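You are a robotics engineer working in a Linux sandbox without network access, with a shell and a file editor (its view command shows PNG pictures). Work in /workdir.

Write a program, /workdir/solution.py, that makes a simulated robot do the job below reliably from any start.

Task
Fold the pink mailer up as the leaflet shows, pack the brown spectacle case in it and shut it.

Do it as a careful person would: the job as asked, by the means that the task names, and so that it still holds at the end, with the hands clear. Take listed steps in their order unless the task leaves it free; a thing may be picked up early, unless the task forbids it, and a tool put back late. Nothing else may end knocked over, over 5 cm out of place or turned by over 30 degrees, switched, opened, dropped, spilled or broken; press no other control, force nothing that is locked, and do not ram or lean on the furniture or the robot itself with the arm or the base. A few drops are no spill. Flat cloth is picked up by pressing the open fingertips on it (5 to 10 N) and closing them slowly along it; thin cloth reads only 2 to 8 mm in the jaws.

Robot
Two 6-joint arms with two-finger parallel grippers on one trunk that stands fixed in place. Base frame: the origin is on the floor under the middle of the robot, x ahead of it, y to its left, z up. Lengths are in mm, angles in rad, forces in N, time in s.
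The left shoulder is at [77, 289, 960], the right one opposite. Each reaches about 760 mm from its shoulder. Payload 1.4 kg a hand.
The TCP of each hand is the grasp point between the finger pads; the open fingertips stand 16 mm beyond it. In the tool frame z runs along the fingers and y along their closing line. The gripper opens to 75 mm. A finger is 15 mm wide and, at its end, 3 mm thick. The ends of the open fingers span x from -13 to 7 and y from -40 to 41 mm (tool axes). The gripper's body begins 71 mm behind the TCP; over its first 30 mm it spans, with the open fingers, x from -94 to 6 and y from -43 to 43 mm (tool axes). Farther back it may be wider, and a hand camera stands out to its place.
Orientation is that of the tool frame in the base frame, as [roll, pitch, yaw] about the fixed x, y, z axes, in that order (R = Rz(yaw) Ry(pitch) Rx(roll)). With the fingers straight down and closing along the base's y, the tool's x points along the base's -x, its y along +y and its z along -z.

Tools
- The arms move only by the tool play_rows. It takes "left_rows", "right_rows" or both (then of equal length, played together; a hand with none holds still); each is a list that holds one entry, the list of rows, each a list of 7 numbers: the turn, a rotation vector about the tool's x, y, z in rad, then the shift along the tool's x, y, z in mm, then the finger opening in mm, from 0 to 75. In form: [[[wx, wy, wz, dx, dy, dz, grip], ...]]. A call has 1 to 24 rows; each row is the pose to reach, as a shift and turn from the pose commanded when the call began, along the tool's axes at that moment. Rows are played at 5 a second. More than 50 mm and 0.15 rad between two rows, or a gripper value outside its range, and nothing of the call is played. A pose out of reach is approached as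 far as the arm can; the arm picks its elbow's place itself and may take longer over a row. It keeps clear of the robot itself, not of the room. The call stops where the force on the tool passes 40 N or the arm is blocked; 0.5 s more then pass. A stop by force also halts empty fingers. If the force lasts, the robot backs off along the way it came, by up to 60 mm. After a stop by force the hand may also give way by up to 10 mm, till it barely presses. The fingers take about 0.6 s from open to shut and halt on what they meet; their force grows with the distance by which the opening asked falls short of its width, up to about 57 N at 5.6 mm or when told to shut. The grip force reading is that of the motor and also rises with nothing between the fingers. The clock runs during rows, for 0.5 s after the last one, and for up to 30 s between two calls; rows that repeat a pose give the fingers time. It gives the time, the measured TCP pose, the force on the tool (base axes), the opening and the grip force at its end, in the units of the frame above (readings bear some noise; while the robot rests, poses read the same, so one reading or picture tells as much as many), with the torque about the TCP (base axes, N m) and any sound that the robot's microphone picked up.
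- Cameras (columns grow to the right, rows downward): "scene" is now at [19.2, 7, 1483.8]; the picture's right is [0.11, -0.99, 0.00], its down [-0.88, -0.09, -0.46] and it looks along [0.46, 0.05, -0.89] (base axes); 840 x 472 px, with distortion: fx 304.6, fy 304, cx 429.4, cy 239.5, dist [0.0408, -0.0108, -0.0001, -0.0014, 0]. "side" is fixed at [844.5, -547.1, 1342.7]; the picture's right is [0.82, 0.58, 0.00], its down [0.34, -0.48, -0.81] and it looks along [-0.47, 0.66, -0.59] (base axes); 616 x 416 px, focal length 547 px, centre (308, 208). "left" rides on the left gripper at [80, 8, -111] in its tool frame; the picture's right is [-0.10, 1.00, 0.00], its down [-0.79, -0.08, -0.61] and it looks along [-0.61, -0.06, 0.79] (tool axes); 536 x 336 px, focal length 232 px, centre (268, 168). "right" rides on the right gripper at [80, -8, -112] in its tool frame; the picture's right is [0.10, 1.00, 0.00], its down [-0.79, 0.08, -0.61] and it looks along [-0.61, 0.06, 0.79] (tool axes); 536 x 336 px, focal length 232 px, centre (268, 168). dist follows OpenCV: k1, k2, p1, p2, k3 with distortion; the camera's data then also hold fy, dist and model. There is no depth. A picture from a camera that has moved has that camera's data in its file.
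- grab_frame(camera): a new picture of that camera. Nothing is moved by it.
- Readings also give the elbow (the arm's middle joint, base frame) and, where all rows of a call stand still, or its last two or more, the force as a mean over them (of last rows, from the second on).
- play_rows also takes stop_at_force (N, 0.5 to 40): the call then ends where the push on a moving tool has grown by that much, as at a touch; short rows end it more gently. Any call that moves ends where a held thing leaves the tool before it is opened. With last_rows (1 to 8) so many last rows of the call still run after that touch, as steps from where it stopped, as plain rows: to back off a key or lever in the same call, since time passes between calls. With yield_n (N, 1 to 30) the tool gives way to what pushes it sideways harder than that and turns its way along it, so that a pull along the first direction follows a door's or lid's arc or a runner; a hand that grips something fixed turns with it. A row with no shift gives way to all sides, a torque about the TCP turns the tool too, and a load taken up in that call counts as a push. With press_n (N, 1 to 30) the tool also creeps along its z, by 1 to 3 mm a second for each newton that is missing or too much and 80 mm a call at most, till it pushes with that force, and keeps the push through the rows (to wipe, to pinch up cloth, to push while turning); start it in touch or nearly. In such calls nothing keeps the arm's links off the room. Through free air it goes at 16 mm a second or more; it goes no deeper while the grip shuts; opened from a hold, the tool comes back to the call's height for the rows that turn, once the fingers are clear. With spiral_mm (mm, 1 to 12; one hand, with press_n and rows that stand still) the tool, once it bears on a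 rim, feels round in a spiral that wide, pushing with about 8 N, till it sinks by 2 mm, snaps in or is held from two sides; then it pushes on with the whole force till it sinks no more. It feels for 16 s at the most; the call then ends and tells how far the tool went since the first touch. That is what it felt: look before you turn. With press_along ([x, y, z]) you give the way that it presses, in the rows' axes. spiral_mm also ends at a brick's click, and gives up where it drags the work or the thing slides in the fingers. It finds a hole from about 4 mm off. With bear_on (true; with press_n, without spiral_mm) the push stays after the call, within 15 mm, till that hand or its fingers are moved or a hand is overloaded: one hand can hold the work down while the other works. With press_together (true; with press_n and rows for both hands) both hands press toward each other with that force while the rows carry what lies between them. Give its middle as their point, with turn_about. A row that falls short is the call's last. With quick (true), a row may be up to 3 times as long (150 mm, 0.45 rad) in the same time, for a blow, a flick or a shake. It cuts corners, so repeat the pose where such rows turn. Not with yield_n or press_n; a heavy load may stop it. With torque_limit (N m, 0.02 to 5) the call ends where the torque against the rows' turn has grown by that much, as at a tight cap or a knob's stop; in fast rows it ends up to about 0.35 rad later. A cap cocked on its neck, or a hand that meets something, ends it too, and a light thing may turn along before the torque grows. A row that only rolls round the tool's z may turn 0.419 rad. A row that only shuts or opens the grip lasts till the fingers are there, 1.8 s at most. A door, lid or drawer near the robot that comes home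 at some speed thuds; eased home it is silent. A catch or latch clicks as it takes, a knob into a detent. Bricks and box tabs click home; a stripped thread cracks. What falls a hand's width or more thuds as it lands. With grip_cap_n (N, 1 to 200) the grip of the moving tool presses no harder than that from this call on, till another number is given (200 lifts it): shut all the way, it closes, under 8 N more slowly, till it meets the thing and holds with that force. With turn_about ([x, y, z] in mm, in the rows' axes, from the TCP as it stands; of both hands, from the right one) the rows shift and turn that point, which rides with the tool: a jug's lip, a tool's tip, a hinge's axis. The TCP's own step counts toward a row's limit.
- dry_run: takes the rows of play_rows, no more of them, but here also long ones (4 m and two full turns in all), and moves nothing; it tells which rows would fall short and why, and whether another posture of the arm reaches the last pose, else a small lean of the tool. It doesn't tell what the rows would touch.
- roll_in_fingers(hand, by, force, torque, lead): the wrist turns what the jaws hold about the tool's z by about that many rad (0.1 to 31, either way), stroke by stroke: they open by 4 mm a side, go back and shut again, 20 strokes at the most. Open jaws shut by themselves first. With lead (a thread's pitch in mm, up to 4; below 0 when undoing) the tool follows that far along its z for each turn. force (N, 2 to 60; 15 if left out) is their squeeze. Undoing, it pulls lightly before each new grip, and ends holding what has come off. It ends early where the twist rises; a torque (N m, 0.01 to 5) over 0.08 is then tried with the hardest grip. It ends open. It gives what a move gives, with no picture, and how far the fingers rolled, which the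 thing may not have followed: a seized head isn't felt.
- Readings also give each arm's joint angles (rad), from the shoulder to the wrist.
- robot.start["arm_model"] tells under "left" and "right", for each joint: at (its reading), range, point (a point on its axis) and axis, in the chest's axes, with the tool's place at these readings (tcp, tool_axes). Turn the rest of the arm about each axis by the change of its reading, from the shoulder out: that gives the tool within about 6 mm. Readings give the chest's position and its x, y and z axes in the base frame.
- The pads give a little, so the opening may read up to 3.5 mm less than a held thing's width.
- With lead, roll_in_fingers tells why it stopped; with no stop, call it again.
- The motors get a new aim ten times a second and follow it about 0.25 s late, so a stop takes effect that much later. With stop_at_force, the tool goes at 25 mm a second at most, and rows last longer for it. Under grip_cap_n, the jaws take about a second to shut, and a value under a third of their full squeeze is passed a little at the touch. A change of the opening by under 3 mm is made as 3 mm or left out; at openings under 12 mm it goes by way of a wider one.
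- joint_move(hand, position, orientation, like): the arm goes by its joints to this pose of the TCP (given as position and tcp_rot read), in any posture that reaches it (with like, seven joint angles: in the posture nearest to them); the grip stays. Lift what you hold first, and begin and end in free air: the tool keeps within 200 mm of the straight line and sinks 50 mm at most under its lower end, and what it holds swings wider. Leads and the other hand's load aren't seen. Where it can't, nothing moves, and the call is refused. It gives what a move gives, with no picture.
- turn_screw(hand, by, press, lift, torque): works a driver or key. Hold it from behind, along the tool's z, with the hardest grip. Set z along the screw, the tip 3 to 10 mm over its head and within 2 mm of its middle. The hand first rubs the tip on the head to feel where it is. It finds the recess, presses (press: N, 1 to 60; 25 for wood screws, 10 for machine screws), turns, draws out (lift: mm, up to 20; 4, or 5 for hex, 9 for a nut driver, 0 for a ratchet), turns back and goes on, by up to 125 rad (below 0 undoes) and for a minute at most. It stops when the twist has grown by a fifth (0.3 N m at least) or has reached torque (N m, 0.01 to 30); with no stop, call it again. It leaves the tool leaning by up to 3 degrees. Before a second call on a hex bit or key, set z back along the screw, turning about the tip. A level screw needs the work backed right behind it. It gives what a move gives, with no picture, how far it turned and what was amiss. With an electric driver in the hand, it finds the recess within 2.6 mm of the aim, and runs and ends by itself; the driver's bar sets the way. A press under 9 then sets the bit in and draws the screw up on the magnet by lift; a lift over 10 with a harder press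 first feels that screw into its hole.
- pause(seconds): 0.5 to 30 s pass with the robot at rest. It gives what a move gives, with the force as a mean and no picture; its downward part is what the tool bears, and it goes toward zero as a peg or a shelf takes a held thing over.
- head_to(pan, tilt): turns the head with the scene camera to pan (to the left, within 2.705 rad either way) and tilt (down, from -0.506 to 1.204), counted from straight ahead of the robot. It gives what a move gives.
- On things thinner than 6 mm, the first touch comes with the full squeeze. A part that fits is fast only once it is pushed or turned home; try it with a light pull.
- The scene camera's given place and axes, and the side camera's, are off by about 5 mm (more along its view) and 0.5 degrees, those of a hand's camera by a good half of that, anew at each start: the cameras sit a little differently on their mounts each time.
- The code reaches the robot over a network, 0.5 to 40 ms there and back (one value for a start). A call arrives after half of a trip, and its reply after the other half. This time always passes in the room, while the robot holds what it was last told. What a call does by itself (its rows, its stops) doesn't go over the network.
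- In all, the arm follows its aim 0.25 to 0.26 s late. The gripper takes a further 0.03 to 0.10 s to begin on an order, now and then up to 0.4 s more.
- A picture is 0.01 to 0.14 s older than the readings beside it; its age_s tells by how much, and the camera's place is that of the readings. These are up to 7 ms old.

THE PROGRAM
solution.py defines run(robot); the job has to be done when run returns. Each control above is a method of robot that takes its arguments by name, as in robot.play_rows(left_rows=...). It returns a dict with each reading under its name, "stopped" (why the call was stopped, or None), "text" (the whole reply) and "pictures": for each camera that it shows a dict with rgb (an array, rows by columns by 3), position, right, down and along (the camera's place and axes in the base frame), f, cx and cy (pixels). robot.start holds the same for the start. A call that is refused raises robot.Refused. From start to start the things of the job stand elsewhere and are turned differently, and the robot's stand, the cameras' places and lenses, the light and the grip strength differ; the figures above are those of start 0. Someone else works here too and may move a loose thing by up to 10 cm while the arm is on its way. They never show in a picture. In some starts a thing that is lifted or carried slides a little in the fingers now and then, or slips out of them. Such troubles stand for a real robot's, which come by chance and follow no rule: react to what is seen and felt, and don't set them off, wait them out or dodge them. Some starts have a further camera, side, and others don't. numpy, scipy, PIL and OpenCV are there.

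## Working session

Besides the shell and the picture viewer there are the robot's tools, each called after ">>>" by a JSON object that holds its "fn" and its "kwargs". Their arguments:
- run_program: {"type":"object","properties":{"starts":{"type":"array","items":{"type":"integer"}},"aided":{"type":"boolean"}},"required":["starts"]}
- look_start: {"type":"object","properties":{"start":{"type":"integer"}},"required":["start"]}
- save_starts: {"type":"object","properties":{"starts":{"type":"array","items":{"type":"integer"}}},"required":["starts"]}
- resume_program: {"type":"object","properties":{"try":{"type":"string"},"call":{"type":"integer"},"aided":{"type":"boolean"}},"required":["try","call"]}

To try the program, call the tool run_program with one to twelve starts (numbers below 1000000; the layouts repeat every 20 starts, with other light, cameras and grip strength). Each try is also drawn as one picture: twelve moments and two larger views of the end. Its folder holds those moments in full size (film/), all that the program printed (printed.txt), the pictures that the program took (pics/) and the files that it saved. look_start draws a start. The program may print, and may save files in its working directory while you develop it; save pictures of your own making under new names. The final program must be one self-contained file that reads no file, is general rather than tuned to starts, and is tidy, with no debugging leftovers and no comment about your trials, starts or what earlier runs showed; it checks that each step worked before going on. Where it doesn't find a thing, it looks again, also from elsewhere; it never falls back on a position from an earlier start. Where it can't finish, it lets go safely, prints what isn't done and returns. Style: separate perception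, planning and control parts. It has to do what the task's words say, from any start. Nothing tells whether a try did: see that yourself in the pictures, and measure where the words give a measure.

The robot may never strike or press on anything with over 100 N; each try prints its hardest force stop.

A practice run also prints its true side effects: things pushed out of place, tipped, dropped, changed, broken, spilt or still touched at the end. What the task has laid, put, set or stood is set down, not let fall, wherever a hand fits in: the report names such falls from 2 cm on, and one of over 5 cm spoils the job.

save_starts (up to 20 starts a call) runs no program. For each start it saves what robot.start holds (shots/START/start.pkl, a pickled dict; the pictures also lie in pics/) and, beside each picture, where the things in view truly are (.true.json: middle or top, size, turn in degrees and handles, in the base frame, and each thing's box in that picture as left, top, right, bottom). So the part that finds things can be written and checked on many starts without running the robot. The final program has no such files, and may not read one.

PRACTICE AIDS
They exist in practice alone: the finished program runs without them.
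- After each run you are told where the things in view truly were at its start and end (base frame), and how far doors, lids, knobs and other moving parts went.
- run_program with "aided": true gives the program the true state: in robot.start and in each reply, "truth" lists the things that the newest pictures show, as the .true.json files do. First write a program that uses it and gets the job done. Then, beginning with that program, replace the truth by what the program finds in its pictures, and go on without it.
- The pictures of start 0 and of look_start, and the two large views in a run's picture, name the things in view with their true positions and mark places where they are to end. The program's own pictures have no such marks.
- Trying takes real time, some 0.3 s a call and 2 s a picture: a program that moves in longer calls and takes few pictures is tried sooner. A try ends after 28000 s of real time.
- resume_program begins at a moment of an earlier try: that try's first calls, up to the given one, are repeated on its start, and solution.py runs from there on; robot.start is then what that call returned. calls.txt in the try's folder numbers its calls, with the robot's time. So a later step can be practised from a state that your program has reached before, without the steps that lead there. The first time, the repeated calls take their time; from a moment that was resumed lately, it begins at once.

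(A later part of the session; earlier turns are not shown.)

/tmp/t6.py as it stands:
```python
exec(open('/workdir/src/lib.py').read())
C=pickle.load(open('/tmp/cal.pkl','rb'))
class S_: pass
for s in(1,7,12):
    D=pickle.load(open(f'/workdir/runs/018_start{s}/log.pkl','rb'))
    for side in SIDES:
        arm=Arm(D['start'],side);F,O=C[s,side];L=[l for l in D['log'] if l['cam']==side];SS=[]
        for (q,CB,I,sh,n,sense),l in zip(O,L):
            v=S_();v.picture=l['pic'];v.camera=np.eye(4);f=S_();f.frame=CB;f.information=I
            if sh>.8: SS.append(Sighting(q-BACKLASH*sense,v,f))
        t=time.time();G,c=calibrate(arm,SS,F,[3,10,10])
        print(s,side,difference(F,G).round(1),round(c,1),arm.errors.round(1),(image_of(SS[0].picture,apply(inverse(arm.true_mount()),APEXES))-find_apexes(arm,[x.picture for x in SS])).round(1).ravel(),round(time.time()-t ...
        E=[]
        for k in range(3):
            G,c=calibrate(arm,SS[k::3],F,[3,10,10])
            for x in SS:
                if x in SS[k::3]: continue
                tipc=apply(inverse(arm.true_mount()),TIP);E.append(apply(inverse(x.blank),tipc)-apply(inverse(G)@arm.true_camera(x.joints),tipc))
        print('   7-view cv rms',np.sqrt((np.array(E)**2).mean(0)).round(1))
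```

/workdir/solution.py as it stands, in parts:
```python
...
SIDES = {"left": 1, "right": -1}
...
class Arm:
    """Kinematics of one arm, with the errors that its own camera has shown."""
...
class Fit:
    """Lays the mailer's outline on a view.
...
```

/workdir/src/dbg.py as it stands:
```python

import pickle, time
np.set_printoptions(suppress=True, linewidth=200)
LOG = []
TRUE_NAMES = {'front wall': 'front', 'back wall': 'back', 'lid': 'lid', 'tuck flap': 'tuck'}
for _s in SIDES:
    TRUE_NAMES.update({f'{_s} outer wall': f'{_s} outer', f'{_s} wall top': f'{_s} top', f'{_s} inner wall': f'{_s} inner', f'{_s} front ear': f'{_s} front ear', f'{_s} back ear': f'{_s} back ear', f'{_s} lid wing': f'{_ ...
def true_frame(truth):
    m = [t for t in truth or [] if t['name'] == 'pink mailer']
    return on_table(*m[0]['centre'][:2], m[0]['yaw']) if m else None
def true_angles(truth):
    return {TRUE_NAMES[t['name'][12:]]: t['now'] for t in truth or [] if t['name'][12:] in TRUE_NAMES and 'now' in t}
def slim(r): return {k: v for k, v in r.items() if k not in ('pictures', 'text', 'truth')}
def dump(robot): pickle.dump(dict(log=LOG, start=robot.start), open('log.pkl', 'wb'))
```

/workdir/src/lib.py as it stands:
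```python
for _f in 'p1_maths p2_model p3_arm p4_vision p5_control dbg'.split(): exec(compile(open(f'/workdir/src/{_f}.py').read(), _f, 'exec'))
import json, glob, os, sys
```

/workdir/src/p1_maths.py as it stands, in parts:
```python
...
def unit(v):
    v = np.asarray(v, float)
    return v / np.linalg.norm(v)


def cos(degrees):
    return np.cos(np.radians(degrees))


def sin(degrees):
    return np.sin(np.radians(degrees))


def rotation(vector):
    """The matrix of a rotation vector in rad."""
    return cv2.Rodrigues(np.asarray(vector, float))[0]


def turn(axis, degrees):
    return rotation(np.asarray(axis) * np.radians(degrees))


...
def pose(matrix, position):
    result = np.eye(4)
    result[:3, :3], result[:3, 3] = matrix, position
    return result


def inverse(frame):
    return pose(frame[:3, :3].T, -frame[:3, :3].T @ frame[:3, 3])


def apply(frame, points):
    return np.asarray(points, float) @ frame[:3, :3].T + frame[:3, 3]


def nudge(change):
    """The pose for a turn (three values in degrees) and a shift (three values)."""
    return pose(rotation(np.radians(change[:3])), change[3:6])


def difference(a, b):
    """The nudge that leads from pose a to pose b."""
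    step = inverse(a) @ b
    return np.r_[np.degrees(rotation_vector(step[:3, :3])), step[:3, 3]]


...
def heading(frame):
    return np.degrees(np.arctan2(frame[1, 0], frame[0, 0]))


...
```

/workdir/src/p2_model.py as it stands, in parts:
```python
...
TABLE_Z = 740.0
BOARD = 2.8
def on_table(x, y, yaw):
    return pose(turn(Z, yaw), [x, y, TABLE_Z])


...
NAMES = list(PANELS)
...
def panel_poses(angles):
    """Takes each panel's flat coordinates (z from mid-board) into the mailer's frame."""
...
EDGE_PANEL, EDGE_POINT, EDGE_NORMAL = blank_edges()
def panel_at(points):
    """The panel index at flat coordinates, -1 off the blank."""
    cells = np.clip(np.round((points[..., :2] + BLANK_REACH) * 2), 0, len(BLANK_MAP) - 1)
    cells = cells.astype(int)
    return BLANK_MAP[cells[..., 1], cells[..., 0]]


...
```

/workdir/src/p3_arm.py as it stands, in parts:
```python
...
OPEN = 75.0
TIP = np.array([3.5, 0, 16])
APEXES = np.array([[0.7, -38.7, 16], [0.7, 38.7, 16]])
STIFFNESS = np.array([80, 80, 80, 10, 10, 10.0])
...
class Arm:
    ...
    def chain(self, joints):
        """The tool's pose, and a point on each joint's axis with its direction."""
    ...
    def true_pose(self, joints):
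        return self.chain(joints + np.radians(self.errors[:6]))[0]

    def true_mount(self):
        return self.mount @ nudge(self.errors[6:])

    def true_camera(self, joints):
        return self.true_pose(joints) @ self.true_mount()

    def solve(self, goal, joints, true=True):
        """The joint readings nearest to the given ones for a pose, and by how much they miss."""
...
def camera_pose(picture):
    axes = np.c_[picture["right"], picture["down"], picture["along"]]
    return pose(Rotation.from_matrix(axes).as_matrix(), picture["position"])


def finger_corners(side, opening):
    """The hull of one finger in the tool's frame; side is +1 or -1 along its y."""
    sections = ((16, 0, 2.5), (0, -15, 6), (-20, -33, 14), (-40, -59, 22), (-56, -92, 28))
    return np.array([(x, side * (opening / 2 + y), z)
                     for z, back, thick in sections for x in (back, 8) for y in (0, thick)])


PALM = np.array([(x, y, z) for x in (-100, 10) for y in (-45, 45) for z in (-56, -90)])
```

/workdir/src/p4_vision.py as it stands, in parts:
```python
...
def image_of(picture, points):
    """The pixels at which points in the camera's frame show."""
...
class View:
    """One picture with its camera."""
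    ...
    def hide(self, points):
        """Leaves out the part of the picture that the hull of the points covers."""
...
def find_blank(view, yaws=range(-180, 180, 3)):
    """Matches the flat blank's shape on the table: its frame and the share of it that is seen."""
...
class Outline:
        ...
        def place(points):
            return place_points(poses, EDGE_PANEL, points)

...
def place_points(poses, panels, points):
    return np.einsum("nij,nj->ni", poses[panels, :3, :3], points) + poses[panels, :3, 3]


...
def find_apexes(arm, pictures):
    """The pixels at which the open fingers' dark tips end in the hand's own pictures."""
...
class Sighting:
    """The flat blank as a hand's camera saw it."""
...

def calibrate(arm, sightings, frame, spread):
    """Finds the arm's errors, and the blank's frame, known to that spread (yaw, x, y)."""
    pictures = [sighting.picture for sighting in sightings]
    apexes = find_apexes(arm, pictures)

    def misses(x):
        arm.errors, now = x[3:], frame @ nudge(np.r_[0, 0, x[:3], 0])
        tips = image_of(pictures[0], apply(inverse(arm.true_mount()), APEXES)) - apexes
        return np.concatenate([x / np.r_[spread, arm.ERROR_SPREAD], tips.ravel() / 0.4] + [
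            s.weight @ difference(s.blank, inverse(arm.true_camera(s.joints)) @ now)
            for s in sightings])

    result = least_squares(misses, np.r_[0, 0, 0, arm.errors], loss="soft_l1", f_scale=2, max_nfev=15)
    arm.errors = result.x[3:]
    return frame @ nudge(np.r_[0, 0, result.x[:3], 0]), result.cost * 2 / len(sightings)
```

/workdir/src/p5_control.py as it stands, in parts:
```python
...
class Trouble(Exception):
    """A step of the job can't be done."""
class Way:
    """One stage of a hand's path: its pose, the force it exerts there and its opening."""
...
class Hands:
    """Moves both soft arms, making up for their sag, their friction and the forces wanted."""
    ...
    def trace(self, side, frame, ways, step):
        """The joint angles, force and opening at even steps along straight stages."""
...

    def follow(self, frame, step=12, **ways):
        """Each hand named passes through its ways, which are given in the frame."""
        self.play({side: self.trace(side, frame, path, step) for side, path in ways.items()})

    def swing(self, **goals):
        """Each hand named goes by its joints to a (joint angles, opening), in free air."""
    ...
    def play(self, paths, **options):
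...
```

```bash
cd /workdir; cat > /tmp/t7.py <<'EOF'
exec(open('/workdir/src/lib.py').read())
for s in(1,):
    D=pickle.load(open(f'/workdir/runs/018_start{s}/log.pkl','rb'))
    for side in SIDES:
        arm=Arm(D['start'],side);L=[l for l in D['log'] if l['cam']==side];P=[l['pic'] for l in L]
        print(find_apexes(arm,P),image_of(P[0],apply(inverse(arm.mount),APEXES)),L[3]['r'][side+'_grip_width'],APEXES, {k:v for k,v in P[0].items() if k!='rgb'})
EOF
python3 /tmp/t7.py
```

```text
[[202.58448587 142.74058233]
 [328.79066588 132.45143968]] [[209.37809052 151.49058233]
 [329.49399921 141.70143968]] 75.0 [[  0.7 -38.7  16. ]
 [  0.7  38.7  16. ]] {'position': array([ 304.6,  132.4, 1034.4]), 'right': array([0.5262, 0.821 , 0.2213]), 'down': array([ 0.5504, -0.5273,  0.6473]), 'along': array([ 0.6481, -0.2187, -0.7294]), 'f': 232.2, 'cx': 268.0, 'cy': 168.0, 'age_s': 0.028}
[[208.82164009 134.19304886]
 [329.36029459 144.71303468]] [[204.56226509 140.44304886]
 [324.08472641 150.46303468]] 75.0 [[  0.7 -38.7  16. ]
 [  0.7  38.7  16. ]] {'position': array([558.4, -52.8, 926.8]), 'right': array([-0.8437, -0.439 , -0.3091]), 'down': array([-0.4763,  0.3465,  0.8082]), 'along': array([-0.2477,  0.829 , -0.5015]), 'f': 232.2, 'cx': 268.0, 'cy': 168.0, 'age_s': 0.036}
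```

```bash
cd /workdir; cat >> /tmp/t7.py <<'EOF'
        g=np.median([p['rgb'].mean(-1) for p in P],0).astype('u1');im=cv2.resize(np.dstack([g]*3),None,fx=5,fy=5)
        for col,pts in(((0,0,255),find_apexes(arm,P)),((0,255,0),image_of(P[0],apply(inverse(arm.mount),APEXES))),((255,0,0),image_of(P[0],apply(inverse(arm.mount),APEXES*[-3,1,1])))):
            for p in pts: cv2.circle(im,tuple(((p+.5)*5).astype(int)),3,col,-1)
        LOG.append(im[600:850,900:1800])
cv2.imwrite('/tmp/a.png',np.vstack(LOG))
EOF
python3 /tmp/t7.py >/dev/null
```

```text
(no output)
```

View /tmp/a.png

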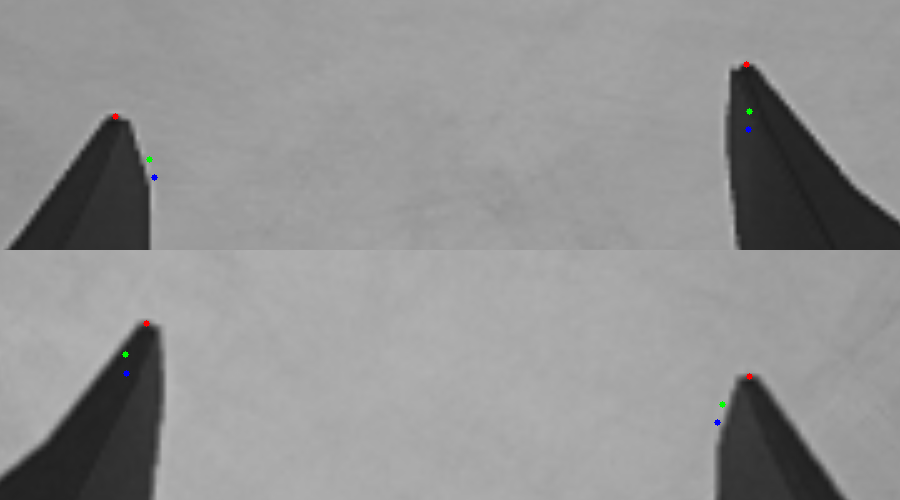

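```bash
cd /workdir; sed -i 's/sections = ((16, 0, 2.5),/sections = ((16, -2, 2.5),/; s/TIP = np.array(\[3.5, 0, 16\])/TIP = np.array([2.0, 0, 16])/; s/\[\[0.7, -38.7, 16\], \[0.7, 38.7, 16\]\]/[[5.3, -38.7, 16], [5.3, 38.7, 16]]/' src/p3_arm.py; python3 /tmp/t6.py; sed -i 's/tips.ravel() \/ 0.4/tips.ravel() \/ 400/' src/p4_vision.py; python3 /tmp/t6.py;  sed -i 's/tips.ravel() \/ 400/tips.ravel() \/ 0.4/' src/p4_vision.py
```

```text
1 left [ 0.   0.  -0.5  5.2  5.3  0. ] 2.8 [ 0.   0.2 -0.5 -0.9 -0.3 -0.3  0.1  0.1 -0.1  1.6  2.1  0.1] [ 1.9 -0.  -1.9  0.1] 0.9
   7-view cv rms [1.5 0.9 1.2]
1 right [ 0.   0.   0.3 -1.7  7.5  0. ] 4.6 [ 0.9  0.3 -0.5 -2.   1.5 -0.2 -0.   0.1 -0.  -2.5  0.8 -5.4] [ 1.  -0.2 -2.2 -0.7] 0.9
   7-view cv rms [1.6 1.1 1.6]
7 left [ 0.   0.   0.7 -7.9  1.9  0. ] 6.0 [-1.3 -0.1  0.9  1.9 -0.9  1.3 -0.2 -0.  -0.1 -1.2  2.1 -0.8] [ 2.  -0.2 -1.9 -0.1] 0.8
   7-view cv rms [1.8 1.5 1. ]
7 right [0.  0.  0.6 4.5 4.5 0. ] 6.8 [-0.2  0.   0.  -1.2 -0.5  0.9  0.3  0.3 -0.1 -0.6  0.3  4.3] [ 0.4 -0.1 -2.8 -0.3] 0.8
   7-view cv rms [1.7 1.6 2.1]
12 left [ 0.   0.  -0.5  0.3  0.9  0. ] 5.7 [ 0.2  0.  -0.1 -0.2  0.1 -4.9 -0.3  0.2  0.2  0.2  1.   2.3] [ 1.9 -0.2 -2.  -0. ] 1.0
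   7-view cv rms [2.1 1.7 1.1]
12 right [ 0.   0.  -0.   1.1  2.6  0. ] 6.7 [ 0.  -0.1  0.6 -0.4  1.6  6.4 -0.1 -0.1 -0.2 -1.4  0.1 -6.3] [ 0.3  0.  -2.8  0. ] 0.9
   7-view cv rms [2.2 1.1 1.7]
1 left [ 0.   0.  -0.5  4.6  4.8  0. ] 1.5 [ 0.   0.3 -0.5 -1.  -0.3 -0.3  0.1  0.1 -0.   1.7  2.3 -0.9] [ 2.3 -0.4 -2.3 -0.3] 0.8
   7-view cv rms [1.3 0.6 0.8]
1 right [ 0.   0.   0.3 -1.3  6.3  0. ] 2.9 [ 1.   0.5 -0.4 -2.2  1.4 -0.4 -0.  -0.   0.1 -2.1  2.  -7.2] [ 1.5 -1.6 -3.  -2.5] 0.9
   7-view cv rms [1.3 0.8 1.3]
7 left [ 0.   0.   0.7 -8.5  2.2  0. ] 4.6 [-1.3 -0.1  1.1  1.8 -0.9  1.3 -0.2 -0.1 -0.  -1.   3.1 -1.8] [ 2.4 -1.4 -2.3 -1.4] 0.7
   7-view cv rms [1.9 1.2 1. ]
7 right [0.  0.  0.7 4.1 3.9 0. ] 5.4 [-0.2  0.2  0.1 -1.3 -0.6  0.6  0.3  0.1  0.1  0.3  1.5  3. ] [ 0.4 -1.6 -3.9 -2.2] 0.7
   7-view cv rms [1.3 1.1 1.7]
12 left [ 0.   0.  -0.5 -0.4  1.   0. ] 4.2 [ 0.2  0.1  0.2 -0.4  0.1 -4.9 -0.3  0.2  0.2  0.2  2.1  1.1] [ 2.4 -1.7 -2.6 -1.5] 1.1
   7-view cv rms [1.7 1.6 1. ]
12 right [ 0.   0.  -0.   0.9  2.3  0. ] 5.5 [ 0.  -0.1  0.6 -0.4  1.6  6.2 -0.2 -0.2 -0.1 -0.6  0.2 -6.9] [-0.1  0.1 -3.6 -0.3] 0.8
   7-view cv rms [1.9 1.  1.5]
```

```bash
cd /workdir/src; sed -i 's/\[\[5.3, -38.7, 16\], \[5.3, 38.7, 16\]\]/[[4.3, -40.2, 16], [4.3, 40.2, 16]]/' p3_arm.py; python3 - <<'EOF'
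s=open('p4_vision.py').read()
i=s.index('def calibrate')
s=s[:i]+'''def calibrate(arms, sightings, frame):
    """Finds both arms' errors from their sightings of the blank, and returns its frame."""
    apexes = {side: find_apexes(arm, [s.picture for s in sightings[side]])
              for side, arm in arms.items()}

    def misses(x):
        now, result = frame @ nudge(np.r_[0, 0, x[:3], 0]), [x[:3] / [3, 10, 10]]
        for (side, arm), errors in zip(arms.items(), x[3:].reshape(2, -1)):
            arm.errors = errors
            tips = image_of(sightings[side][0].picture, apply(inverse(arm.true_mount()), APEXES))
            result += [errors / arm.ERROR_SPREAD, (tips - apexes[side]).ravel() / 0.5]
            result += [s.weight @ difference(s.blank, inverse(arm.true_camera(s.joints)) @ now)
                       for s in sightings[side]]
        return np.concatenate(result)

    guess = np.zeros(3 + 2 * len(Arm.ERROR_SPREAD))
    best = least_squares(misses, guess, loss="soft_l1", f_scale=2, max_nfev=15).x
    return frame @ nudge(np.r_[0, 0, best[:3], 0]), np.sqrt(np.mean(misses(best) ** 2))


'''
open('p4_vision.py','w').write(s)
EOF
cat > chk.py <<'EOF'
exec(open('/workdir/src/lib.py').read())
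from scipy.spatial import ConvexHull
ST0=pickle.load(open('/workdir/shots/0/start.pkl','rb'))
def box_(x,y,z): return np.array([(a,b,c) for a in x for b in y for c in z],float)
def dense(V,step=14):
    H=ConvexHull(V);P=[V]
    for a,b in {tuple(sorted((s[i],s[(i+1)%3]))) for s in H.simplices for i in range(3)}:
        n=int(np.linalg.norm(V[a]-V[b])/step)
        if n:P.append(V[a]+(V[b]-V[a])*((np.arange(n)+1)/(n+1))[:,None])
    return np.vstack(P),np.unique(H.equations.round(4),axis=0)
_c={}
def parts(side,op):
    k=(side,round(op/4))
    if k not in _c:
        y=8*SIDES[side]
        _c[k]=[dense(V) for V in(finger_corners(1,op),finger_corners(-1,op),PALM.astype(float),box_((-82,-5),(-32,32),(-90,-190)),box_((55,100),(y-22,y+22),(-84,-135)),box_((-5,55),(-20,20),(-95,-130)))]
    return _c[k]
_lk,_X=pickle.load(open('/workdir/dev/spheres.pkl','rb'));_m=(_X[:,3]>13);_lk,_X=_lk[_m],_X[_m]
def spheres(ch):
    T,P,A=ch;z=T[:3,2]
    def fr(o,x,y): x=unit(x);y=unit(y-x*(y@x));return pose(np.c_[x,y,np.cross(x,y)],o)
    Fs=np.array([T,fr(P[5],A[4],np.cross(z,A[4])),fr(P[3],A[4],A[3]),fr(P[3],P[3]-P[2],A[3])])
    C=np.einsum('kij,kj->ki',Fs[_lk,:3,:3],_X[:,:3])+Fs[_lk,:3,3]
    return np.vstack([C,P[3],P[4],P[5],(P[4]+P[5])/2]),np.r_[_X[:,3],38,34,34,34]
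def sdist(side,op,T,pts):
    L=apply(inverse(T),pts)
    return np.min([(L@E[:,:3].T+E[:,3]).max(1) for _,E in parts(side,op)],0)
_g=np.stack(np.meshgrid(np.arange(-210,211,7.),np.arange(-110,265,7.),[0.],indexing='ij'),-1).reshape(-1,3);_l=panel_at(_g)
PP=np.vstack([_g[_l>=0],EDGE_POINT]);PL=np.r_[_l[_l>=0],EDGE_PANEL]
def check(F,ways,angles,q0=None,ignore=()):
    """ways {side: Way in box frame} -> dict of clearances"""
    out={};geo={};q={}
    pts=place_points(panel_poses(angles),PL,PP)
    for s,w in ways.items():
        arm=ARMS[s];q[s],miss=arm.solve(F@w.tool,(q0 or Q0)[s]);ch=arm.chain(q[s]);op=w.opening or 0
        out[s[0]+'lim']=np.degrees(min((q[s]-arm.limits[0]).min(),(arm.limits[1]-q[s]).min(),2.95-q[s][2],q[s][2]-.35)) if miss<1 else -miss
        P=apply(F@w.tool,np.vstack([p for p,_ in parts(s,op)]));C,R=spheres(ch);geo[s]=(P,C,R,op,F@w.tool)
        beam=lambda p:np.linalg.norm(np.maximum(np.c_[p[:,0]-185,p[:,2]-845],0),axis=1)+np.minimum(np.maximum(p[:,0]-185,p[:,2]-845),0)
        out[s[0]+'beam']=min(beam(P).min(),(beam(C)-R).min())
        loc=apply(inverse(F@w.tool),P);out[s[0]+'tab']=min(P[loc[:,2]<-10,2].min(),(C[:,2]-R).min())-740
        d=np.minimum(sdist(s,op,w.tool,pts),(np.linalg.norm(apply(F,pts)[:,None]-C,axis=2)-R).min(1))-1.4
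        for i,n in enumerate(NAMES):
            if n not in ignore and n!='base' and abs(pts[PL==i,2]).max()>4 and d[PL==i].min()<8: out[s[0]+':'+n]=d[PL==i].min()
    if len(geo)==2:
        a,b=geo['left'],geo['right']
        out['arms']=min(sdist('left',a[3],a[4],b[0]).min(),sdist('right',b[3],b[4],a[0]).min(),(sdist('left',a[3],a[4],b[1])-b[2]).min(),(sdist('right',b[3],b[4],a[1])-a[2]).min(),(np.linalg.norm(a[1][:,None]-b[1],axis=2)-a[2][:,None]-b[2]).min())
    return out,q
ARMS={s:Arm(ST0,s) for s in SIDES};Q0={s:ARMS[s].home for s in SIDES}
def report(name,frames,steps,ignore=()):
    """steps: list of (ways, angles)"""
    print('==',name)
    for F in frames:
        worst={};q=None
        for k,(ways,angles) in enumerate(steps):
            o,qq=check(F,ways,angles,q,ignore);q={**Q0,**(q or {}),**qq}
            for key,v in o.items():
                if key not in worst or v<worst[key][0]: worst[key]=(v,k)
        print(f'  ({F[0,3]:.0f},{F[1,3]:.0f},{heading(F):.0f})',' '.join(f'{key}={v:.0f}@{k}' for key,(v,k) in worst.items() if v<25))
EOF
cat > p6_plan.py <<'EOF'

# ------------------------------------------------------------------ planning


def stance(camera, lean_x=0.0, lean_y=0.0):
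    """A hand pointing down, its camera toward that bearing, its wrist leant toward x and y."""
    return rotation(np.radians([-lean_y, lean_x, 0])) @ turn(Z, camera) @ np.diag([1.0, -1, -1])


def at(matrix, place, point=TIP, force=(0, 0, 0), opening=0.0):
    """The way that brings a point of the hand to a place."""
    return Way(pose(matrix, np.asarray(place, float) - matrix @ point), force, opening)


def pad(matrix, toward, opening=OPEN):
    """The inner edge of the fingertip that lies in that direction."""
    return TIP + Y * np.sign(matrix[:, 1] @ toward) * opening / 2


def mirrored(way, s):
    """A way planned for the mailer's right side (s = 1), or its mirror image for the left."""
    flip = np.diag([s, 1.0, 1, 1])
    return Way(flip @ way.tool @ np.diag([1.0, s, 1, 1]), way.force * [s, 1, 1], way.opening)


EOF
sed -i 's/p5_control dbg/p5_control p6_plan dbg/' lib.py; sed -i 's/p5_control.py "/p5_control.py p6_plan.py "/' mk
cat > /tmp/d1.py <<'EOF'
exec(open('/workdir/src/chk.py').read())
FR=[on_table(410,-10,-45),on_table(450,60,-45),on_table(410,0,-65),on_table(440,50,-65),on_table(410,0,-90),on_table(440,50,-90)]
for camH,hx,hl in((270,-55,-28),(180,-55,-28),(225,-55,-28)):
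  hold=at(stance(camH,hl,10),[hx,-15,2.8])
  for cam,lx,px in((0,15,40),(180,15,40),(0,25,40)):
    steps=[]
    for a,ly in((0,-4),(30,8),(60,15),(20,-35),(50,-35),(90,-30),(120,-15),(150,0)):
        R=stance(cam,lx,ly);steps.append((dict(left=hold,right=at(R,[px,-56.5-48*cos(a),48*sin(a)*(a>20)],pad(R,-Y),opening=75)),{'front':a}))
    report(f'front hold {camH} cam {cam} lx {lx}',FR,steps)
EOF
python3 /tmp/d1.py
```

```text
== front hold 270 cam 0 lx 15
  (410,-10,-45) ltab=17@0 rlim=11@2 rtab=18@3 arms=-2@7 r:front=-3@2 l:front=-6@7 l:left front ear=7@7
  (450,60,-45) ltab=17@0 rlim=-357@5 rtab=-104@7 arms=-4@7 r:front=-35@6 r:right front ear=-16@4 l:front=-6@7 l:left front ear=7@7
  (410,0,-65) ltab=17@0 rlim=20@2 rtab=18@3 arms=1@7 r:front=-3@2 l:front=-6@7 l:left front ear=7@7
  (440,50,-65) ltab=17@0 rlim=3@2 rtab=18@3 arms=6@2 r:front=-3@2 l:front=-6@7 l:left front ear=7@7
  (410,0,-90) ltab=17@0 rbeam=11@3 rtab=18@3 arms=2@7 r:front=-3@2 l:front=-6@7 l:left front ear=7@7
  (440,50,-90) ltab=17@0 rlim=23@2 rtab=18@3 arms=5@2 r:front=-3@2 l:front=-6@7 l:left front ear=7@7
== front hold 270 cam 180 lx 15
  (410,-10,-45) ltab=17@0 rlim=6@2 rtab=7@3 r:front=-3@2 l:front=-6@7 l:left front ear=7@7
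  (450,60,-45) ltab=17@0 rlim=-66@2 rtab=7@3 r:front=-3@2 l:front=-6@7 l:left front ear=7@7
  (410,0,-65) ltab=17@0 rlim=22@2 rtab=7@3 r:front=-3@2 l:front=-6@7 l:left front ear=7@7
  (440,50,-65) ltab=17@0 rlim=10@2 rtab=7@3 r:front=-3@2 l:front=-6@7 l:left front ear=7@7
  (410,0,-90) ltab=17@0 rlim=-40@3 rbeam=-4@3 rtab=7@3 r:front=-3@2 l:front=-6@7 l:left front ear=7@7
  (440,50,-90) ltab=17@0 rlim=-48@3 rbeam=21@3 rtab=7@3 r:front=-3@2 l:front=-6@7 l:left front ear=7@7
== front hold 270 cam 0 lx 25
  (410,-10,-45) ltab=17@0 rlim=5@2 rtab=15@3 arms=13@2 r:front=-3@7 l:front=-6@7 l:left front ear=7@7
  (450,60,-45) ltab=17@0 rlim=-345@5 rtab=-101@6 arms=11@1 r:front=-37@6 r:right front ear=-32@5 l:front=-6@7 l:left front ear=7@7
  (410,0,-65) ltab=17@0 rlim=20@2 rtab=15@3 arms=11@2 r:front=-3@7 l:front=-6@7 l:left front ear=7@7
  (440,50,-65) ltab=17@0 rlim=7@2 rtab=15@3 arms=11@2 r:front=-3@7 l:front=-6@7 l:left front ear=7@7
  (410,0,-90) ltab=17@0 rlim=24@3 rbeam=6@3 rtab=15@3 arms=17@2 r:front=-3@7 l:front=-6@7 l:left front ear=7@7
  (440,50,-90) ltab=17@0 rtab=15@3 arms=16@2 r:front=-3@7 l:front=-6@7 l:left front ear=7@7
== front hold 180 cam 0 lx 15
  (410,-10,-45) rlim=11@2 rtab=18@3 arms=-17@7 r:front=-3@2 l:front=-6@7
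  (450,60,-45) rlim=-357@5 rtab=-104@7 arms=-17@7 r:front=-35@6 r:right front ear=-16@4 l:front=-6@7
  (410,0,-65) rlim=20@2 rtab=18@3 arms=-17@7 r:front=-3@2 l:front=-6@7
  (440,50,-65) rlim=3@2 rtab=18@3 arms=-17@7 r:front=-3@2 l:front=-6@7
  (410,0,-90) rbeam=11@3 rtab=18@3 arms=-17@7 r:front=-3@2 l:front=-6@7
  (440,50,-90) rlim=23@2 rtab=18@3 arms=-17@7 r:front=-3@2 l:front=-6@7
== front hold 180 cam 180 lx 15
  (410,-10,-45) rlim=6@2 rtab=7@3 arms=-8@1 r:front=-3@2 l:front=-6@7
  (450,60,-45) rlim=-66@2 rtab=7@3 arms=-8@1 r:front=-3@2 l:front=-6@7
  (410,0,-65) rlim=22@2 rtab=7@3 arms=-8@1 r:front=-3@2 l:front=-6@7
  (440,50,-65) rlim=10@2 rtab=7@3 arms=-8@1 r:front=-3@2 l:front=-6@7
  (410,0,-90) rlim=-40@3 rbeam=-4@3 rtab=7@3 arms=-8@1 r:front=-3@2 l:front=-6@7
  (440,50,-90) rlim=-48@3 rbeam=21@3 rtab=7@3 arms=-8@1 r:front=-3@2 l:front=-6@7
== front hold 180 cam 0 lx 25
  (410,-10,-45) rlim=5@2 rtab=15@3 arms=-17@1 r:front=-3@7 l:front=-6@7
  (450,60,-45) rlim=-345@5 rtab=-101@6 arms=-17@1 r:front=-37@6 r:right front ear=-32@5 l:front=-6@7
  (410,0,-65) rlim=20@2 rtab=15@3 arms=-17@1 r:front=-3@7 l:front=-6@7
  (440,50,-65) rlim=7@2 rtab=15@3 arms=-17@1 r:front=-3@7 l:front=-6@7
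  (410,0,-90) rlim=24@3 rbeam=6@3 rtab=15@3 arms=-17@1 r:front=-3@7 l:front=-6@7
  (440,50,-90) rtab=15@3 arms=-17@1 r:front=-3@7 l:front=-6@7
== front hold 225 cam 0 lx 15
  (410,-10,-45) rlim=11@2 rtab=18@3 arms=-16@2 r:front=-3@2 l:front=-7@7
  (450,60,-45) rlim=-357@5 rtab=-104@7 arms=-16@2 r:front=-35@6 r:right front ear=-16@4 l:front=-7@7
  (410,0,-65) rlim=20@2 rtab=18@3 arms=-16@2 r:front=-3@2 l:front=-7@7
  (440,50,-65) rlim=3@2 rtab=18@3 arms=-16@2 r:front=-3@2 l:front=-7@7
  (410,0,-90) rbeam=11@3 rtab=18@3 arms=-16@2 r:front=-3@2 l:front=-7@7
  (440,50,-90) rlim=23@2 rtab=18@3 arms=-16@2 r:front=-3@2 l:front=-7@7
== front hold 225 cam 180 lx 15
  (410,-10,-45) rlim=6@2 rtab=7@3 arms=7@7 r:front=-3@2 l:front=-7@7
  (450,60,-45) rlim=-66@2 rtab=7@3 arms=7@7 r:front=-3@2 l:front=-7@7
  (410,0,-65) rlim=22@2 rtab=7@3 arms=7@7 r:front=-3@2 l:front=-7@7
  (440,50,-65) rlim=10@2 rtab=7@3 arms=7@7 r:front=-3@2 l:front=-7@7
  (410,0,-90) rlim=-40@3 rbeam=-4@3 rtab=7@3 arms=7@7 r:front=-3@2 l:front=-7@7
  (440,50,-90) rlim=-48@3 rbeam=21@3 rtab=7@3 arms=7@7 r:front=-3@2 l:front=-7@7
== front hold 225 cam 0 lx 25
  (410,-10,-45) rlim=5@2 rtab=15@3 arms=-11@2 r:front=-3@7 l:front=-7@7
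  (450,60,-45) rlim=-345@5 rtab=-101@6 arms=-11@2 r:front=-37@6 r:right front ear=-32@5 l:front=-7@7
  (410,0,-65) rlim=20@2 rtab=15@3 arms=-11@2 r:front=-3@7 l:front=-7@7
  (440,50,-65) rlim=7@2 rtab=15@3 arms=-11@2 r:front=-3@7 l:front=-7@7
  (410,0,-90) rlim=24@3 rbeam=6@3 rtab=15@3 arms=-11@2 r:front=-3@7 l:front=-7@7
  (440,50,-90) rtab=15@3 arms=-11@2 r:front=-3@7 l:front=-7@7
```

```bash
cd /workdir/src; cat >> p6_plan.py <<'EOF'
HAND_HULL = np.vstack([finger_corners(1, OPEN), finger_corners(-1, OPEN), PALM, CAMERA_BODY])
INWARD = unit([1, 1, 0])


def bearing(vector):
    return np.degrees(np.arctan2(vector[1], vector[0]))


def is_clear(arm, joints, floor, depth):
    """Whether hand and wrist are above a height, off the robot's beam and not too far in."""
    tool, axles, _ = arm.chain(joints)
    points = np.vstack([apply(tool, HAND_HULL), axles[3:] - [40, 0, 40]])
    return (points[:, 2].min() > floor and (points @ INWARD).max() < depth
            and not ((points[:, 0] < 215) & (points[:, 2] < 875)).any()
            and (joints > arm.limits[0] + 0.1).all() and (joints < arm.limits[1] - 0.1).all())


def rest_joints(arm):
    s = SIDES[arm.side]
    return arm.solve(pose(stance(180 - 20 * s), [270, 370 * s, 980]), arm.home)[0]


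def survey_joints(arm, frame, count=8):
    """Postures as unlike as may be, one after another, from which the hand sees the blank."""
    random, depth = np.random.default_rng(0), frame[:3, 3] @ INWARD + 200
    start, options = rest_joints(arm), []
    for _ in range(600):
        target = apply(frame, [random.uniform(-60, 60), random.uniform(-30, 70), 0])
        home = bearing(arm.points[1] - target)
        toward, lean = home + random.uniform(-120, 120), random.uniform(0, 45)
        matrix = stance(home + random.uniform(-100, 100), lean * cos(toward), lean * sin(toward))
        camera = pose(matrix, [0, 0, 0]) @ arm.mount
        place = target - camera[:3, 2] * random.uniform(250, 340) - camera[:3, 3]
        if camera[2, 2] < -0.6:
            joints, miss = arm.solve(pose(matrix, place), start)
            if miss < 1 and 0.5 < joints[2] < 2.7 and is_clear(arm, joints, TABLE_Z + 80, depth):
                options.append(joints)
        if len(options) == 60:
            break
    chosen = [np.median(options, 0)]
    while len(chosen) <= count:
        chosen.append(max(options, key=lambda a: min(np.linalg.norm(a - b) for b in chosen)))
    route, left = [start], chosen[1:]
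    while left:
        route.append(left.pop(np.argmin([np.linalg.norm(a - route[-1]) for a in left])))
    return route[1:]


def lift_ways(crease, out, width, across, lean, angle=45, press=14):
    """One fingertip holds the board down at a crease, the other takes the flap's edge up."""
    opening, hold = width + 12, np.array(crease) - out * 7 + Z * BOARD
    upright = turn(np.cross(Z, across), lean) @ stance(bearing(across[0]))


EOF
python3 - <<'EOF'
s=open('p6_plan.py').read()
i=s.index('def lift_ways')
s=s[:i]+'''def lift_ways(crease, out, width, camera, lean, angle=45, press=15):
    """One fingertip holds the board down at a crease while the other takes the flap's edge up.

    The wrist leans along the crease, toward the camera's side.
    """
    upright = stance(camera, lean * cos(camera), lean * sin(camera))
    hold, opening = np.array([*crease, BOARD]) - out * 7, width + 12

    def way(tilt, height, force):
        matrix = turn(np.cross(out, Z), tilt) @ upright
        return at(matrix, hold + Z * height, pad(upright, -out, opening), -Z * force, opening)

    return ([way(-3, 40, 0), way(-3, 8, 0), way(-3, 0, 0), way(-3, 0, press)],
            [way(tilt, 0, press) for tilt in np.linspace(-3, angle, 9)[1:]],
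            [way(10, 0, 5), way(10, 50, 0)])


'''
open('p6_plan.py','w').write(s)
s=open('p3_arm.py').read()
s=s.replace("for z in (-56, -90)])\n","for z in (-56, -90)])\nCAMERA_BODY = np.array([(x, y, z) for x in (55, 100) for y in (-30, 30) for z in (-84, -135)])\n")
open('p3_arm.py','w').write(s)
s=open('p5_control.py').read()
s=s.replace('''    def follow(self, frame, step=12, **ways):
        """Each hand named passes through its ways, which are given in the frame."""
        self.play({side: self.trace(side, frame, path, step) for side, path in ways.items()})
''','''    def follow(self, side, frame, ways, step=12, grip=None, **options):
        """The hand passes through the ways, which are given in the frame."""
        stages = self.trace(side, frame, ways, step)
        if grip is not None:
            stages = [(joints, force, grip) for joints, force, _ in stages]
        self.play({side: stages}, **options)

    def grip(self, side, opening, cap=200, rows=3):
        self.play({side: [(self.goal[side], self.force[side], opening)] * rows}, grip_cap_n=cap)
''')
open('p5_control.py','w').write(s)
EOF
cat > p7_job.py <<'EOF'

# ------------------------------------------------------------------ the job


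class Bench:
    """The hands and cameras, with what is known about the mailer."""

    def __init__(self, robot):
        self.robot, self.hands = robot, Hands(robot)
        self.frame, self.angles = None, {}
        self.table_colour = dict.fromkeys(["scene", *SIDES])

    def rest(self, *sides):
        self.hands.swing(**{side: (rest_joints(self.hands.arms[side]), OPEN) for side in sides})

    def view(self, camera):
        """A new picture, with the hands masked out."""
        self.shot = self.robot.grab_frame(camera=camera)
        picture = self.shot["pictures"][camera]
        place = (camera_pose(picture) if camera == "scene"
                 else self.hands.arms[camera].true_camera(self.hands.joints(camera)))
        view = View(picture, place, self.table_colour[camera])
        self.table_colour[camera] = view.table_colour
        for side in SIDES:
            width = self.hands.width(side)
            for part in (finger_corners(1, width), finger_corners(-1, width), PALM, CAMERA_BODY):
                if side != camera or part is not CAMERA_BODY:
                    view.hide(apply(self.hands.tool(side), part))
        return view

    def survey(self):
        """Finds the flat blank and learns the arms' errors from views of it."""
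        self.rest(*SIDES)
        view = self.view("scene")
        frame, _ = find_blank(view)
        frame = Fit(view, frame, {}, [0.01, 0.01, 4, 10, 10, 0.01]).frame
        sightings = {side: [] for side in SIDES}
        for side, arm in self.hands.arms.items():
            for joints in survey_joints(arm, frame):
                self.hands.swing(**{side: (joints, OPEN)})
                view = self.view(side)
                guess, _ = find_blank(view, heading(frame) + np.arange(-12, 13, 3))
                fit = Fit(view, guess, {}, [4, 4, 4, 15, 15, 15], reaches=(24, 16, 8, 4, 2.5))
                if fit.share > 0.75:
                    sightings[side].append(Sighting(self.hands.joints(side), view, fit))
            self.rest(side)
        self.frame, miss = calibrate(self.hands.arms, sightings, frame)
        print('calibrated', [len(s) for s in sightings.values()], round(miss, 2))

    def approach(self, side, way):
        """Goes by the joints to a way in free air."""
        arm = self.hands.arms[side]
        joints, miss = arm.solve(self.frame @ way.tool, arm.home)
        if miss > 3:
            raise Trouble(f"the {side} hand can't reach its place")
        self.hands.swing(**{side: (joints, way.opening)})

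    def move(self, side, ways, **options):
        self.hands.follow(side, self.frame, ways, **options)


EOF
sed -i 's/p6_plan dbg/p6_plan p7_job dbg/' lib.py; sed -i 's/p6_plan.py "/p6_plan.py p7_job.py "/' mk
cat >> dbg.py <<'EOF'
TRUTH = {}
SHORT = {n: ''.join(w[0] for w in n.split()).upper() if ' ' in n else n for n in NAMES}
def rep(b, side, label, point=TIP, cams=('side',)):
    h = b.hands
    for c in cams:
        r = b.robot.grab_frame(camera=c); TRUTH['F'] = true_frame(r['truth']) if true_frame(r['truth']) is not None else TRUTH.get('F')
        TRUTH.setdefault('A', {}).update(true_angles(r['truth']))
    if not cams:
        t = h.reading.get('truth'); TRUTH.setdefault('A', {}).update(true_angles(t))
        if true_frame(t) is not None: TRUTH['F'] = true_frame(t)
    G = inverse(b.frame); T = G @ h.tool(side); want = G @ h.arms[side].true_pose(h.goal[side]); d = difference(b.frame, TRUTH['F'])
    print(f"{label:8s}{side[0]} t{h.reading['clock']:.0f} tip", apply(T, point).round(0), 'err', (apply(T, point) - apply(want, point)).round(0), 'rot', round(np.linalg.norm(difference(want, T)[:3])), 'f', (G[:3, :3] @ h.reading[side + '_contact_force']).round(0),
          f"w{h.width(side):.0f}/{h.reading[side + '_grasp_force']:.0f}N", 'box', d[2:5].round(0), ' '.join(f'{SHORT[k]}={v:.0f}' for k, v in TRUTH['A'].items() if abs(v) > 1.5))
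def state(b, name='state'):
    h = b.hands
    d = dict(frame=b.frame, angles=b.angles, table_colour=b.table_colour, errors={s: a.errors for s, a in h.arms.items()}, mounts={s: a.mount for s, a in h.arms.items()}, arms={s: vars(a) for s, a in h.arms.items()},
             hands={k: getattr(h, k) for k in 'commanded sense aim goal force opening'.split()}, truth=dict(TRUTH), extra={k: v for k, v in vars(b).items() if k not in ('robot', 'hands', 'shot')})
    pickle.dump(d, open(name + '.pkl', 'wb')); print('STATE', name, 'clock', h.reading['clock'])
def restore(robot, path, cls=None):
    d = pickle.load(open(path, 'rb')); b = (cls or Bench).__new__(cls or Bench); h = Hands.__new__(Hands)
    ref = Hands(type('R', (), dict(start=pickle.load(open('/workdir/shots/0/start.pkl', 'rb'))))); vars(h).update(vars(ref))
    h.robot, h.reading = robot, robot.start; vars(h).update(d['hands'])
    for s in SIDES: vars(h.arms[s]).update(d['arms'][s])
    vars(b).update(d['extra']); b.robot, b.hands = robot, h; TRUTH.update(d['truth'])
    return b
EOF
cat > x_a.py <<'EOF'
def lift(b, side, name, crease, out, width, camera, lean, cap=8, angle=45):
    down, up, off = lift_ways(crease, out, width, camera, lean, angle)
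    pt = pad(down[0].tool[:3, :3], out, width + 12)
    b.approach(side, Way(pose(np.eye(3), Z * 80) @ down[0].tool, opening=down[0].opening))
    b.move(side, down); rep(b, side, name, pt, cams=())
    b.hands.grip(side, 0, cap, 8); rep(b, side, ' clamp', pt, cams=())
    b.move(side, up[:3], grip=0); rep(b, side, ' up', pt, cams=())
    b.move(side, up[3:], grip=0); rep(b, side, ' up', pt, cams=('side', side))
    b.hands.grip(side, 75); b.move(side, off, grip=75); rep(b, side, ' off', pt, cams=())
    b.move(side, [Way(pose(np.eye(3), Z * 80) @ off[-1].tool)])
    b.rest(side)
def run(robot):
    b = Bench(robot); b.survey(); rep(b, 'left', 'cal'); state(b)
    for a in (('right', 'front', (30, -56.5), -Y, 51.5, 0, 0), ('left', 'wing', (-87.5, 178), -X, 43, 270, 30), ('left', 'inner', (-149.5, 0), -X, 57, 270, 0), ('right', 'inner', (149.5, 0), X, 57, 270, 0)):
        try: lift(b, *a)
        except Trouble as e: print(a[1], e); b.hands.follow(a[0], np.eye(4), [Way(pose(np.eye(3), Z * 80) @ b.hands.tool(a[0]), opening=75)]); b.rest(a[0])
EOF
./mk dbg.py x_a.py; cat > /tmp/d2.py <<'EOF'
exec(open('/workdir/src/chk.py').read())
for F in (on_table(401,27,-80),on_table(247,118,-42),on_table(378,250,-15),on_table(473,84,-68),on_table(421,-32,-55)):
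    for s,a in ARMS.items():
        t=time.time();J=survey_joints(a,F);J=[rest_joints(a)]+J+[rest_joints(a)]
        bad=[min(apply(a.chain(p+(q-p)*u)[0],HAND_HULL)[:,2].min()-740 for u in np.linspace(0,1,8)).round() for p,q in zip(J,J[1:])]
        print(s,round(time.time()-t,1),np.std(J[1:-1],0).round(2),min(bad),sum(not is_clear(a,p+(q-p)*u,780,F[:3,3]@INWARD+230) for p,q in zip(J,J[1:]) for u in(.25,.5,.75)))
FR=[on_table(401,27,-80),on_table(410,-50,-45),on_table(410,95,-45)]
for a in (('right', 'front', (30, -56.5), -Y, 51.5, 0, 0), ('left', 'wing', (-87.5, 178), -X, 43, 270, 30),('left', 'wing', (-87.5, 178), -X, 43, 270, 15), ('left', 'inner', (-149.5, 0), -X, 57, 270, 0), ('right', 'inner', (149.5, 0), X, 57, 270, 0),('right', 'inner', (149.5, 0), X, 57, 270, 20)):
    d,u,o=lift_ways(*a[2:]);report(a[:2],FR,[({a[0]:w},{}) for w in d+u+o])
EOF
python3 /tmp/d2.py
```

```text
left 0.2 [0.17 0.23 0.41 0.38 0.37 1.22] 83.0 3
right 0.3 [0.18 0.23 0.44 0.34 0.41 1.18] 81.0 0
left 0.5 [0.46 0.38 0.35 0.28 0.4  1.05] 95.0 12
right 0.5 [0.25 0.29 0.45 0.25 0.41 1.03] 83.0 1
left 0.1 [0.4  0.31 0.45 0.46 0.41 1.31] 76.0 0
right 2.4 [0.12 0.13 0.29 0.3  0.34 1.19] 77.0 0
left 0.2 [0.24 0.24 0.43 0.44 0.47 1.29] 63.0 0
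right 1.1 [0.17 0.23 0.46 0.38 0.36 1.26] 81.0 0
left 0.2 [0.18 0.25 0.45 0.37 0.3  1.26] 70.0 3
right 0.2 [0.22 0.28 0.45 0.29 0.41 1.25] 82.0 0
== ('right', 'front')
  (401,27,-80) rlim=-142@11 rtab=16@11
  (410,-50,-45) rlim=-194@11 rtab=16@11
  (410,95,-45) rlim=-276@13 rbeam=5@13 rtab=-105@13
== ('left', 'wing')
  (401,27,-80) llim=-13@11 ltab=12@11
  (410,-50,-45) llim=-272@13 ltab=-104@12
  (410,95,-45) llim=5@11 ltab=12@11
== ('left', 'wing')
  (401,27,-80) llim=-319@13 ltab=-104@12
  (410,-50,-45) llim=-149@11 ltab=16@11
  (410,95,-45) llim=-121@11 ltab=16@11
== ('left', 'inner')
  (401,27,-80) llim=6@11 ltab=16@11
  (410,-50,-45) llim=-92@11 lbeam=6@2 ltab=16@11
  (410,95,-45) llim=8@11 lbeam=6@2 ltab=16@11
== ('right', 'inner')
  (401,27,-80) rlim=0@11 rtab=16@11
  (410,-50,-45) rlim=-18@0 rtab=16@11
  (410,95,-45) rlim=-58@0 rtab=16@11
== ('right', 'inner')
  (401,27,-80) rtab=14@11
  (410,-50,-45) rtab=14@11
  (410,95,-45) rtab=14@11
```

```bash
cd /workdir/src; python3 - <<'EOF'
s=open('x_a.py').read()
s=s.replace("(('right', 'front', (30, -56.5), -Y, 51.5, 0, 0), ('left', 'wing', (-87.5, 178), -X, 43, 270, 30), ('left', 'inner', (-149.5, 0), -X, 57, 270, 0), ('right', 'inner', (149.5, 0), X, 57, 270, 0))",
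"(('left', 'front', (-40, -56.5), -Y, 51.5, 180, 25, 8, 42), ('left', 'wing', (-87.5, 178), -X, 43, 270, 30, 8, 35), ('left', 'inner', (-149.5, 0), -X, 57, 270, 12), ('right', 'inner', (149.5, 0), X, 57, 270, 15))")
open('x_a.py','w').write(s)
EOF
./mk dbg.py x_a.py; cat > /tmp/d2.py <<'EOF'
exec(open('/workdir/src/chk.py').read())
FR=[on_table(401,27,-80),on_table(379,56,-73)]
for a in (('left', 'front', (-40, -56.5), -Y, 51.5, 180, 25, 42), ('left', 'wing', (-87.5, 178), -X, 43, 270, 30, 35), ('left', 'inner', (-149.5, 0), -X, 57, 270, 12), ('right', 'inner', (149.5, 0), X, 57, 270, 15)):
    d,u,o=lift_ways(*a[2:]);report(a[:2],FR,[({a[0]:w},{}) for w in d+u+o])
EOF
python3 /tmp/d2.py
```

```text
== ('left', 'front')
  (401,27,-80) ltab=15@11
  (379,56,-73) ltab=15@11
== ('left', 'wing')
  (401,27,-80) llim=22@11 ltab=17@11
  (379,56,-73) ltab=17@11
== ('left', 'inner')
  (401,27,-80) llim=19@11 ltab=16@11
  (379,56,-73) llim=22@11 lbeam=15@2 ltab=16@11
== ('right', 'inner')
  (401,27,-80) rtab=16@11
  (379,56,-73) rtab=16@11
```

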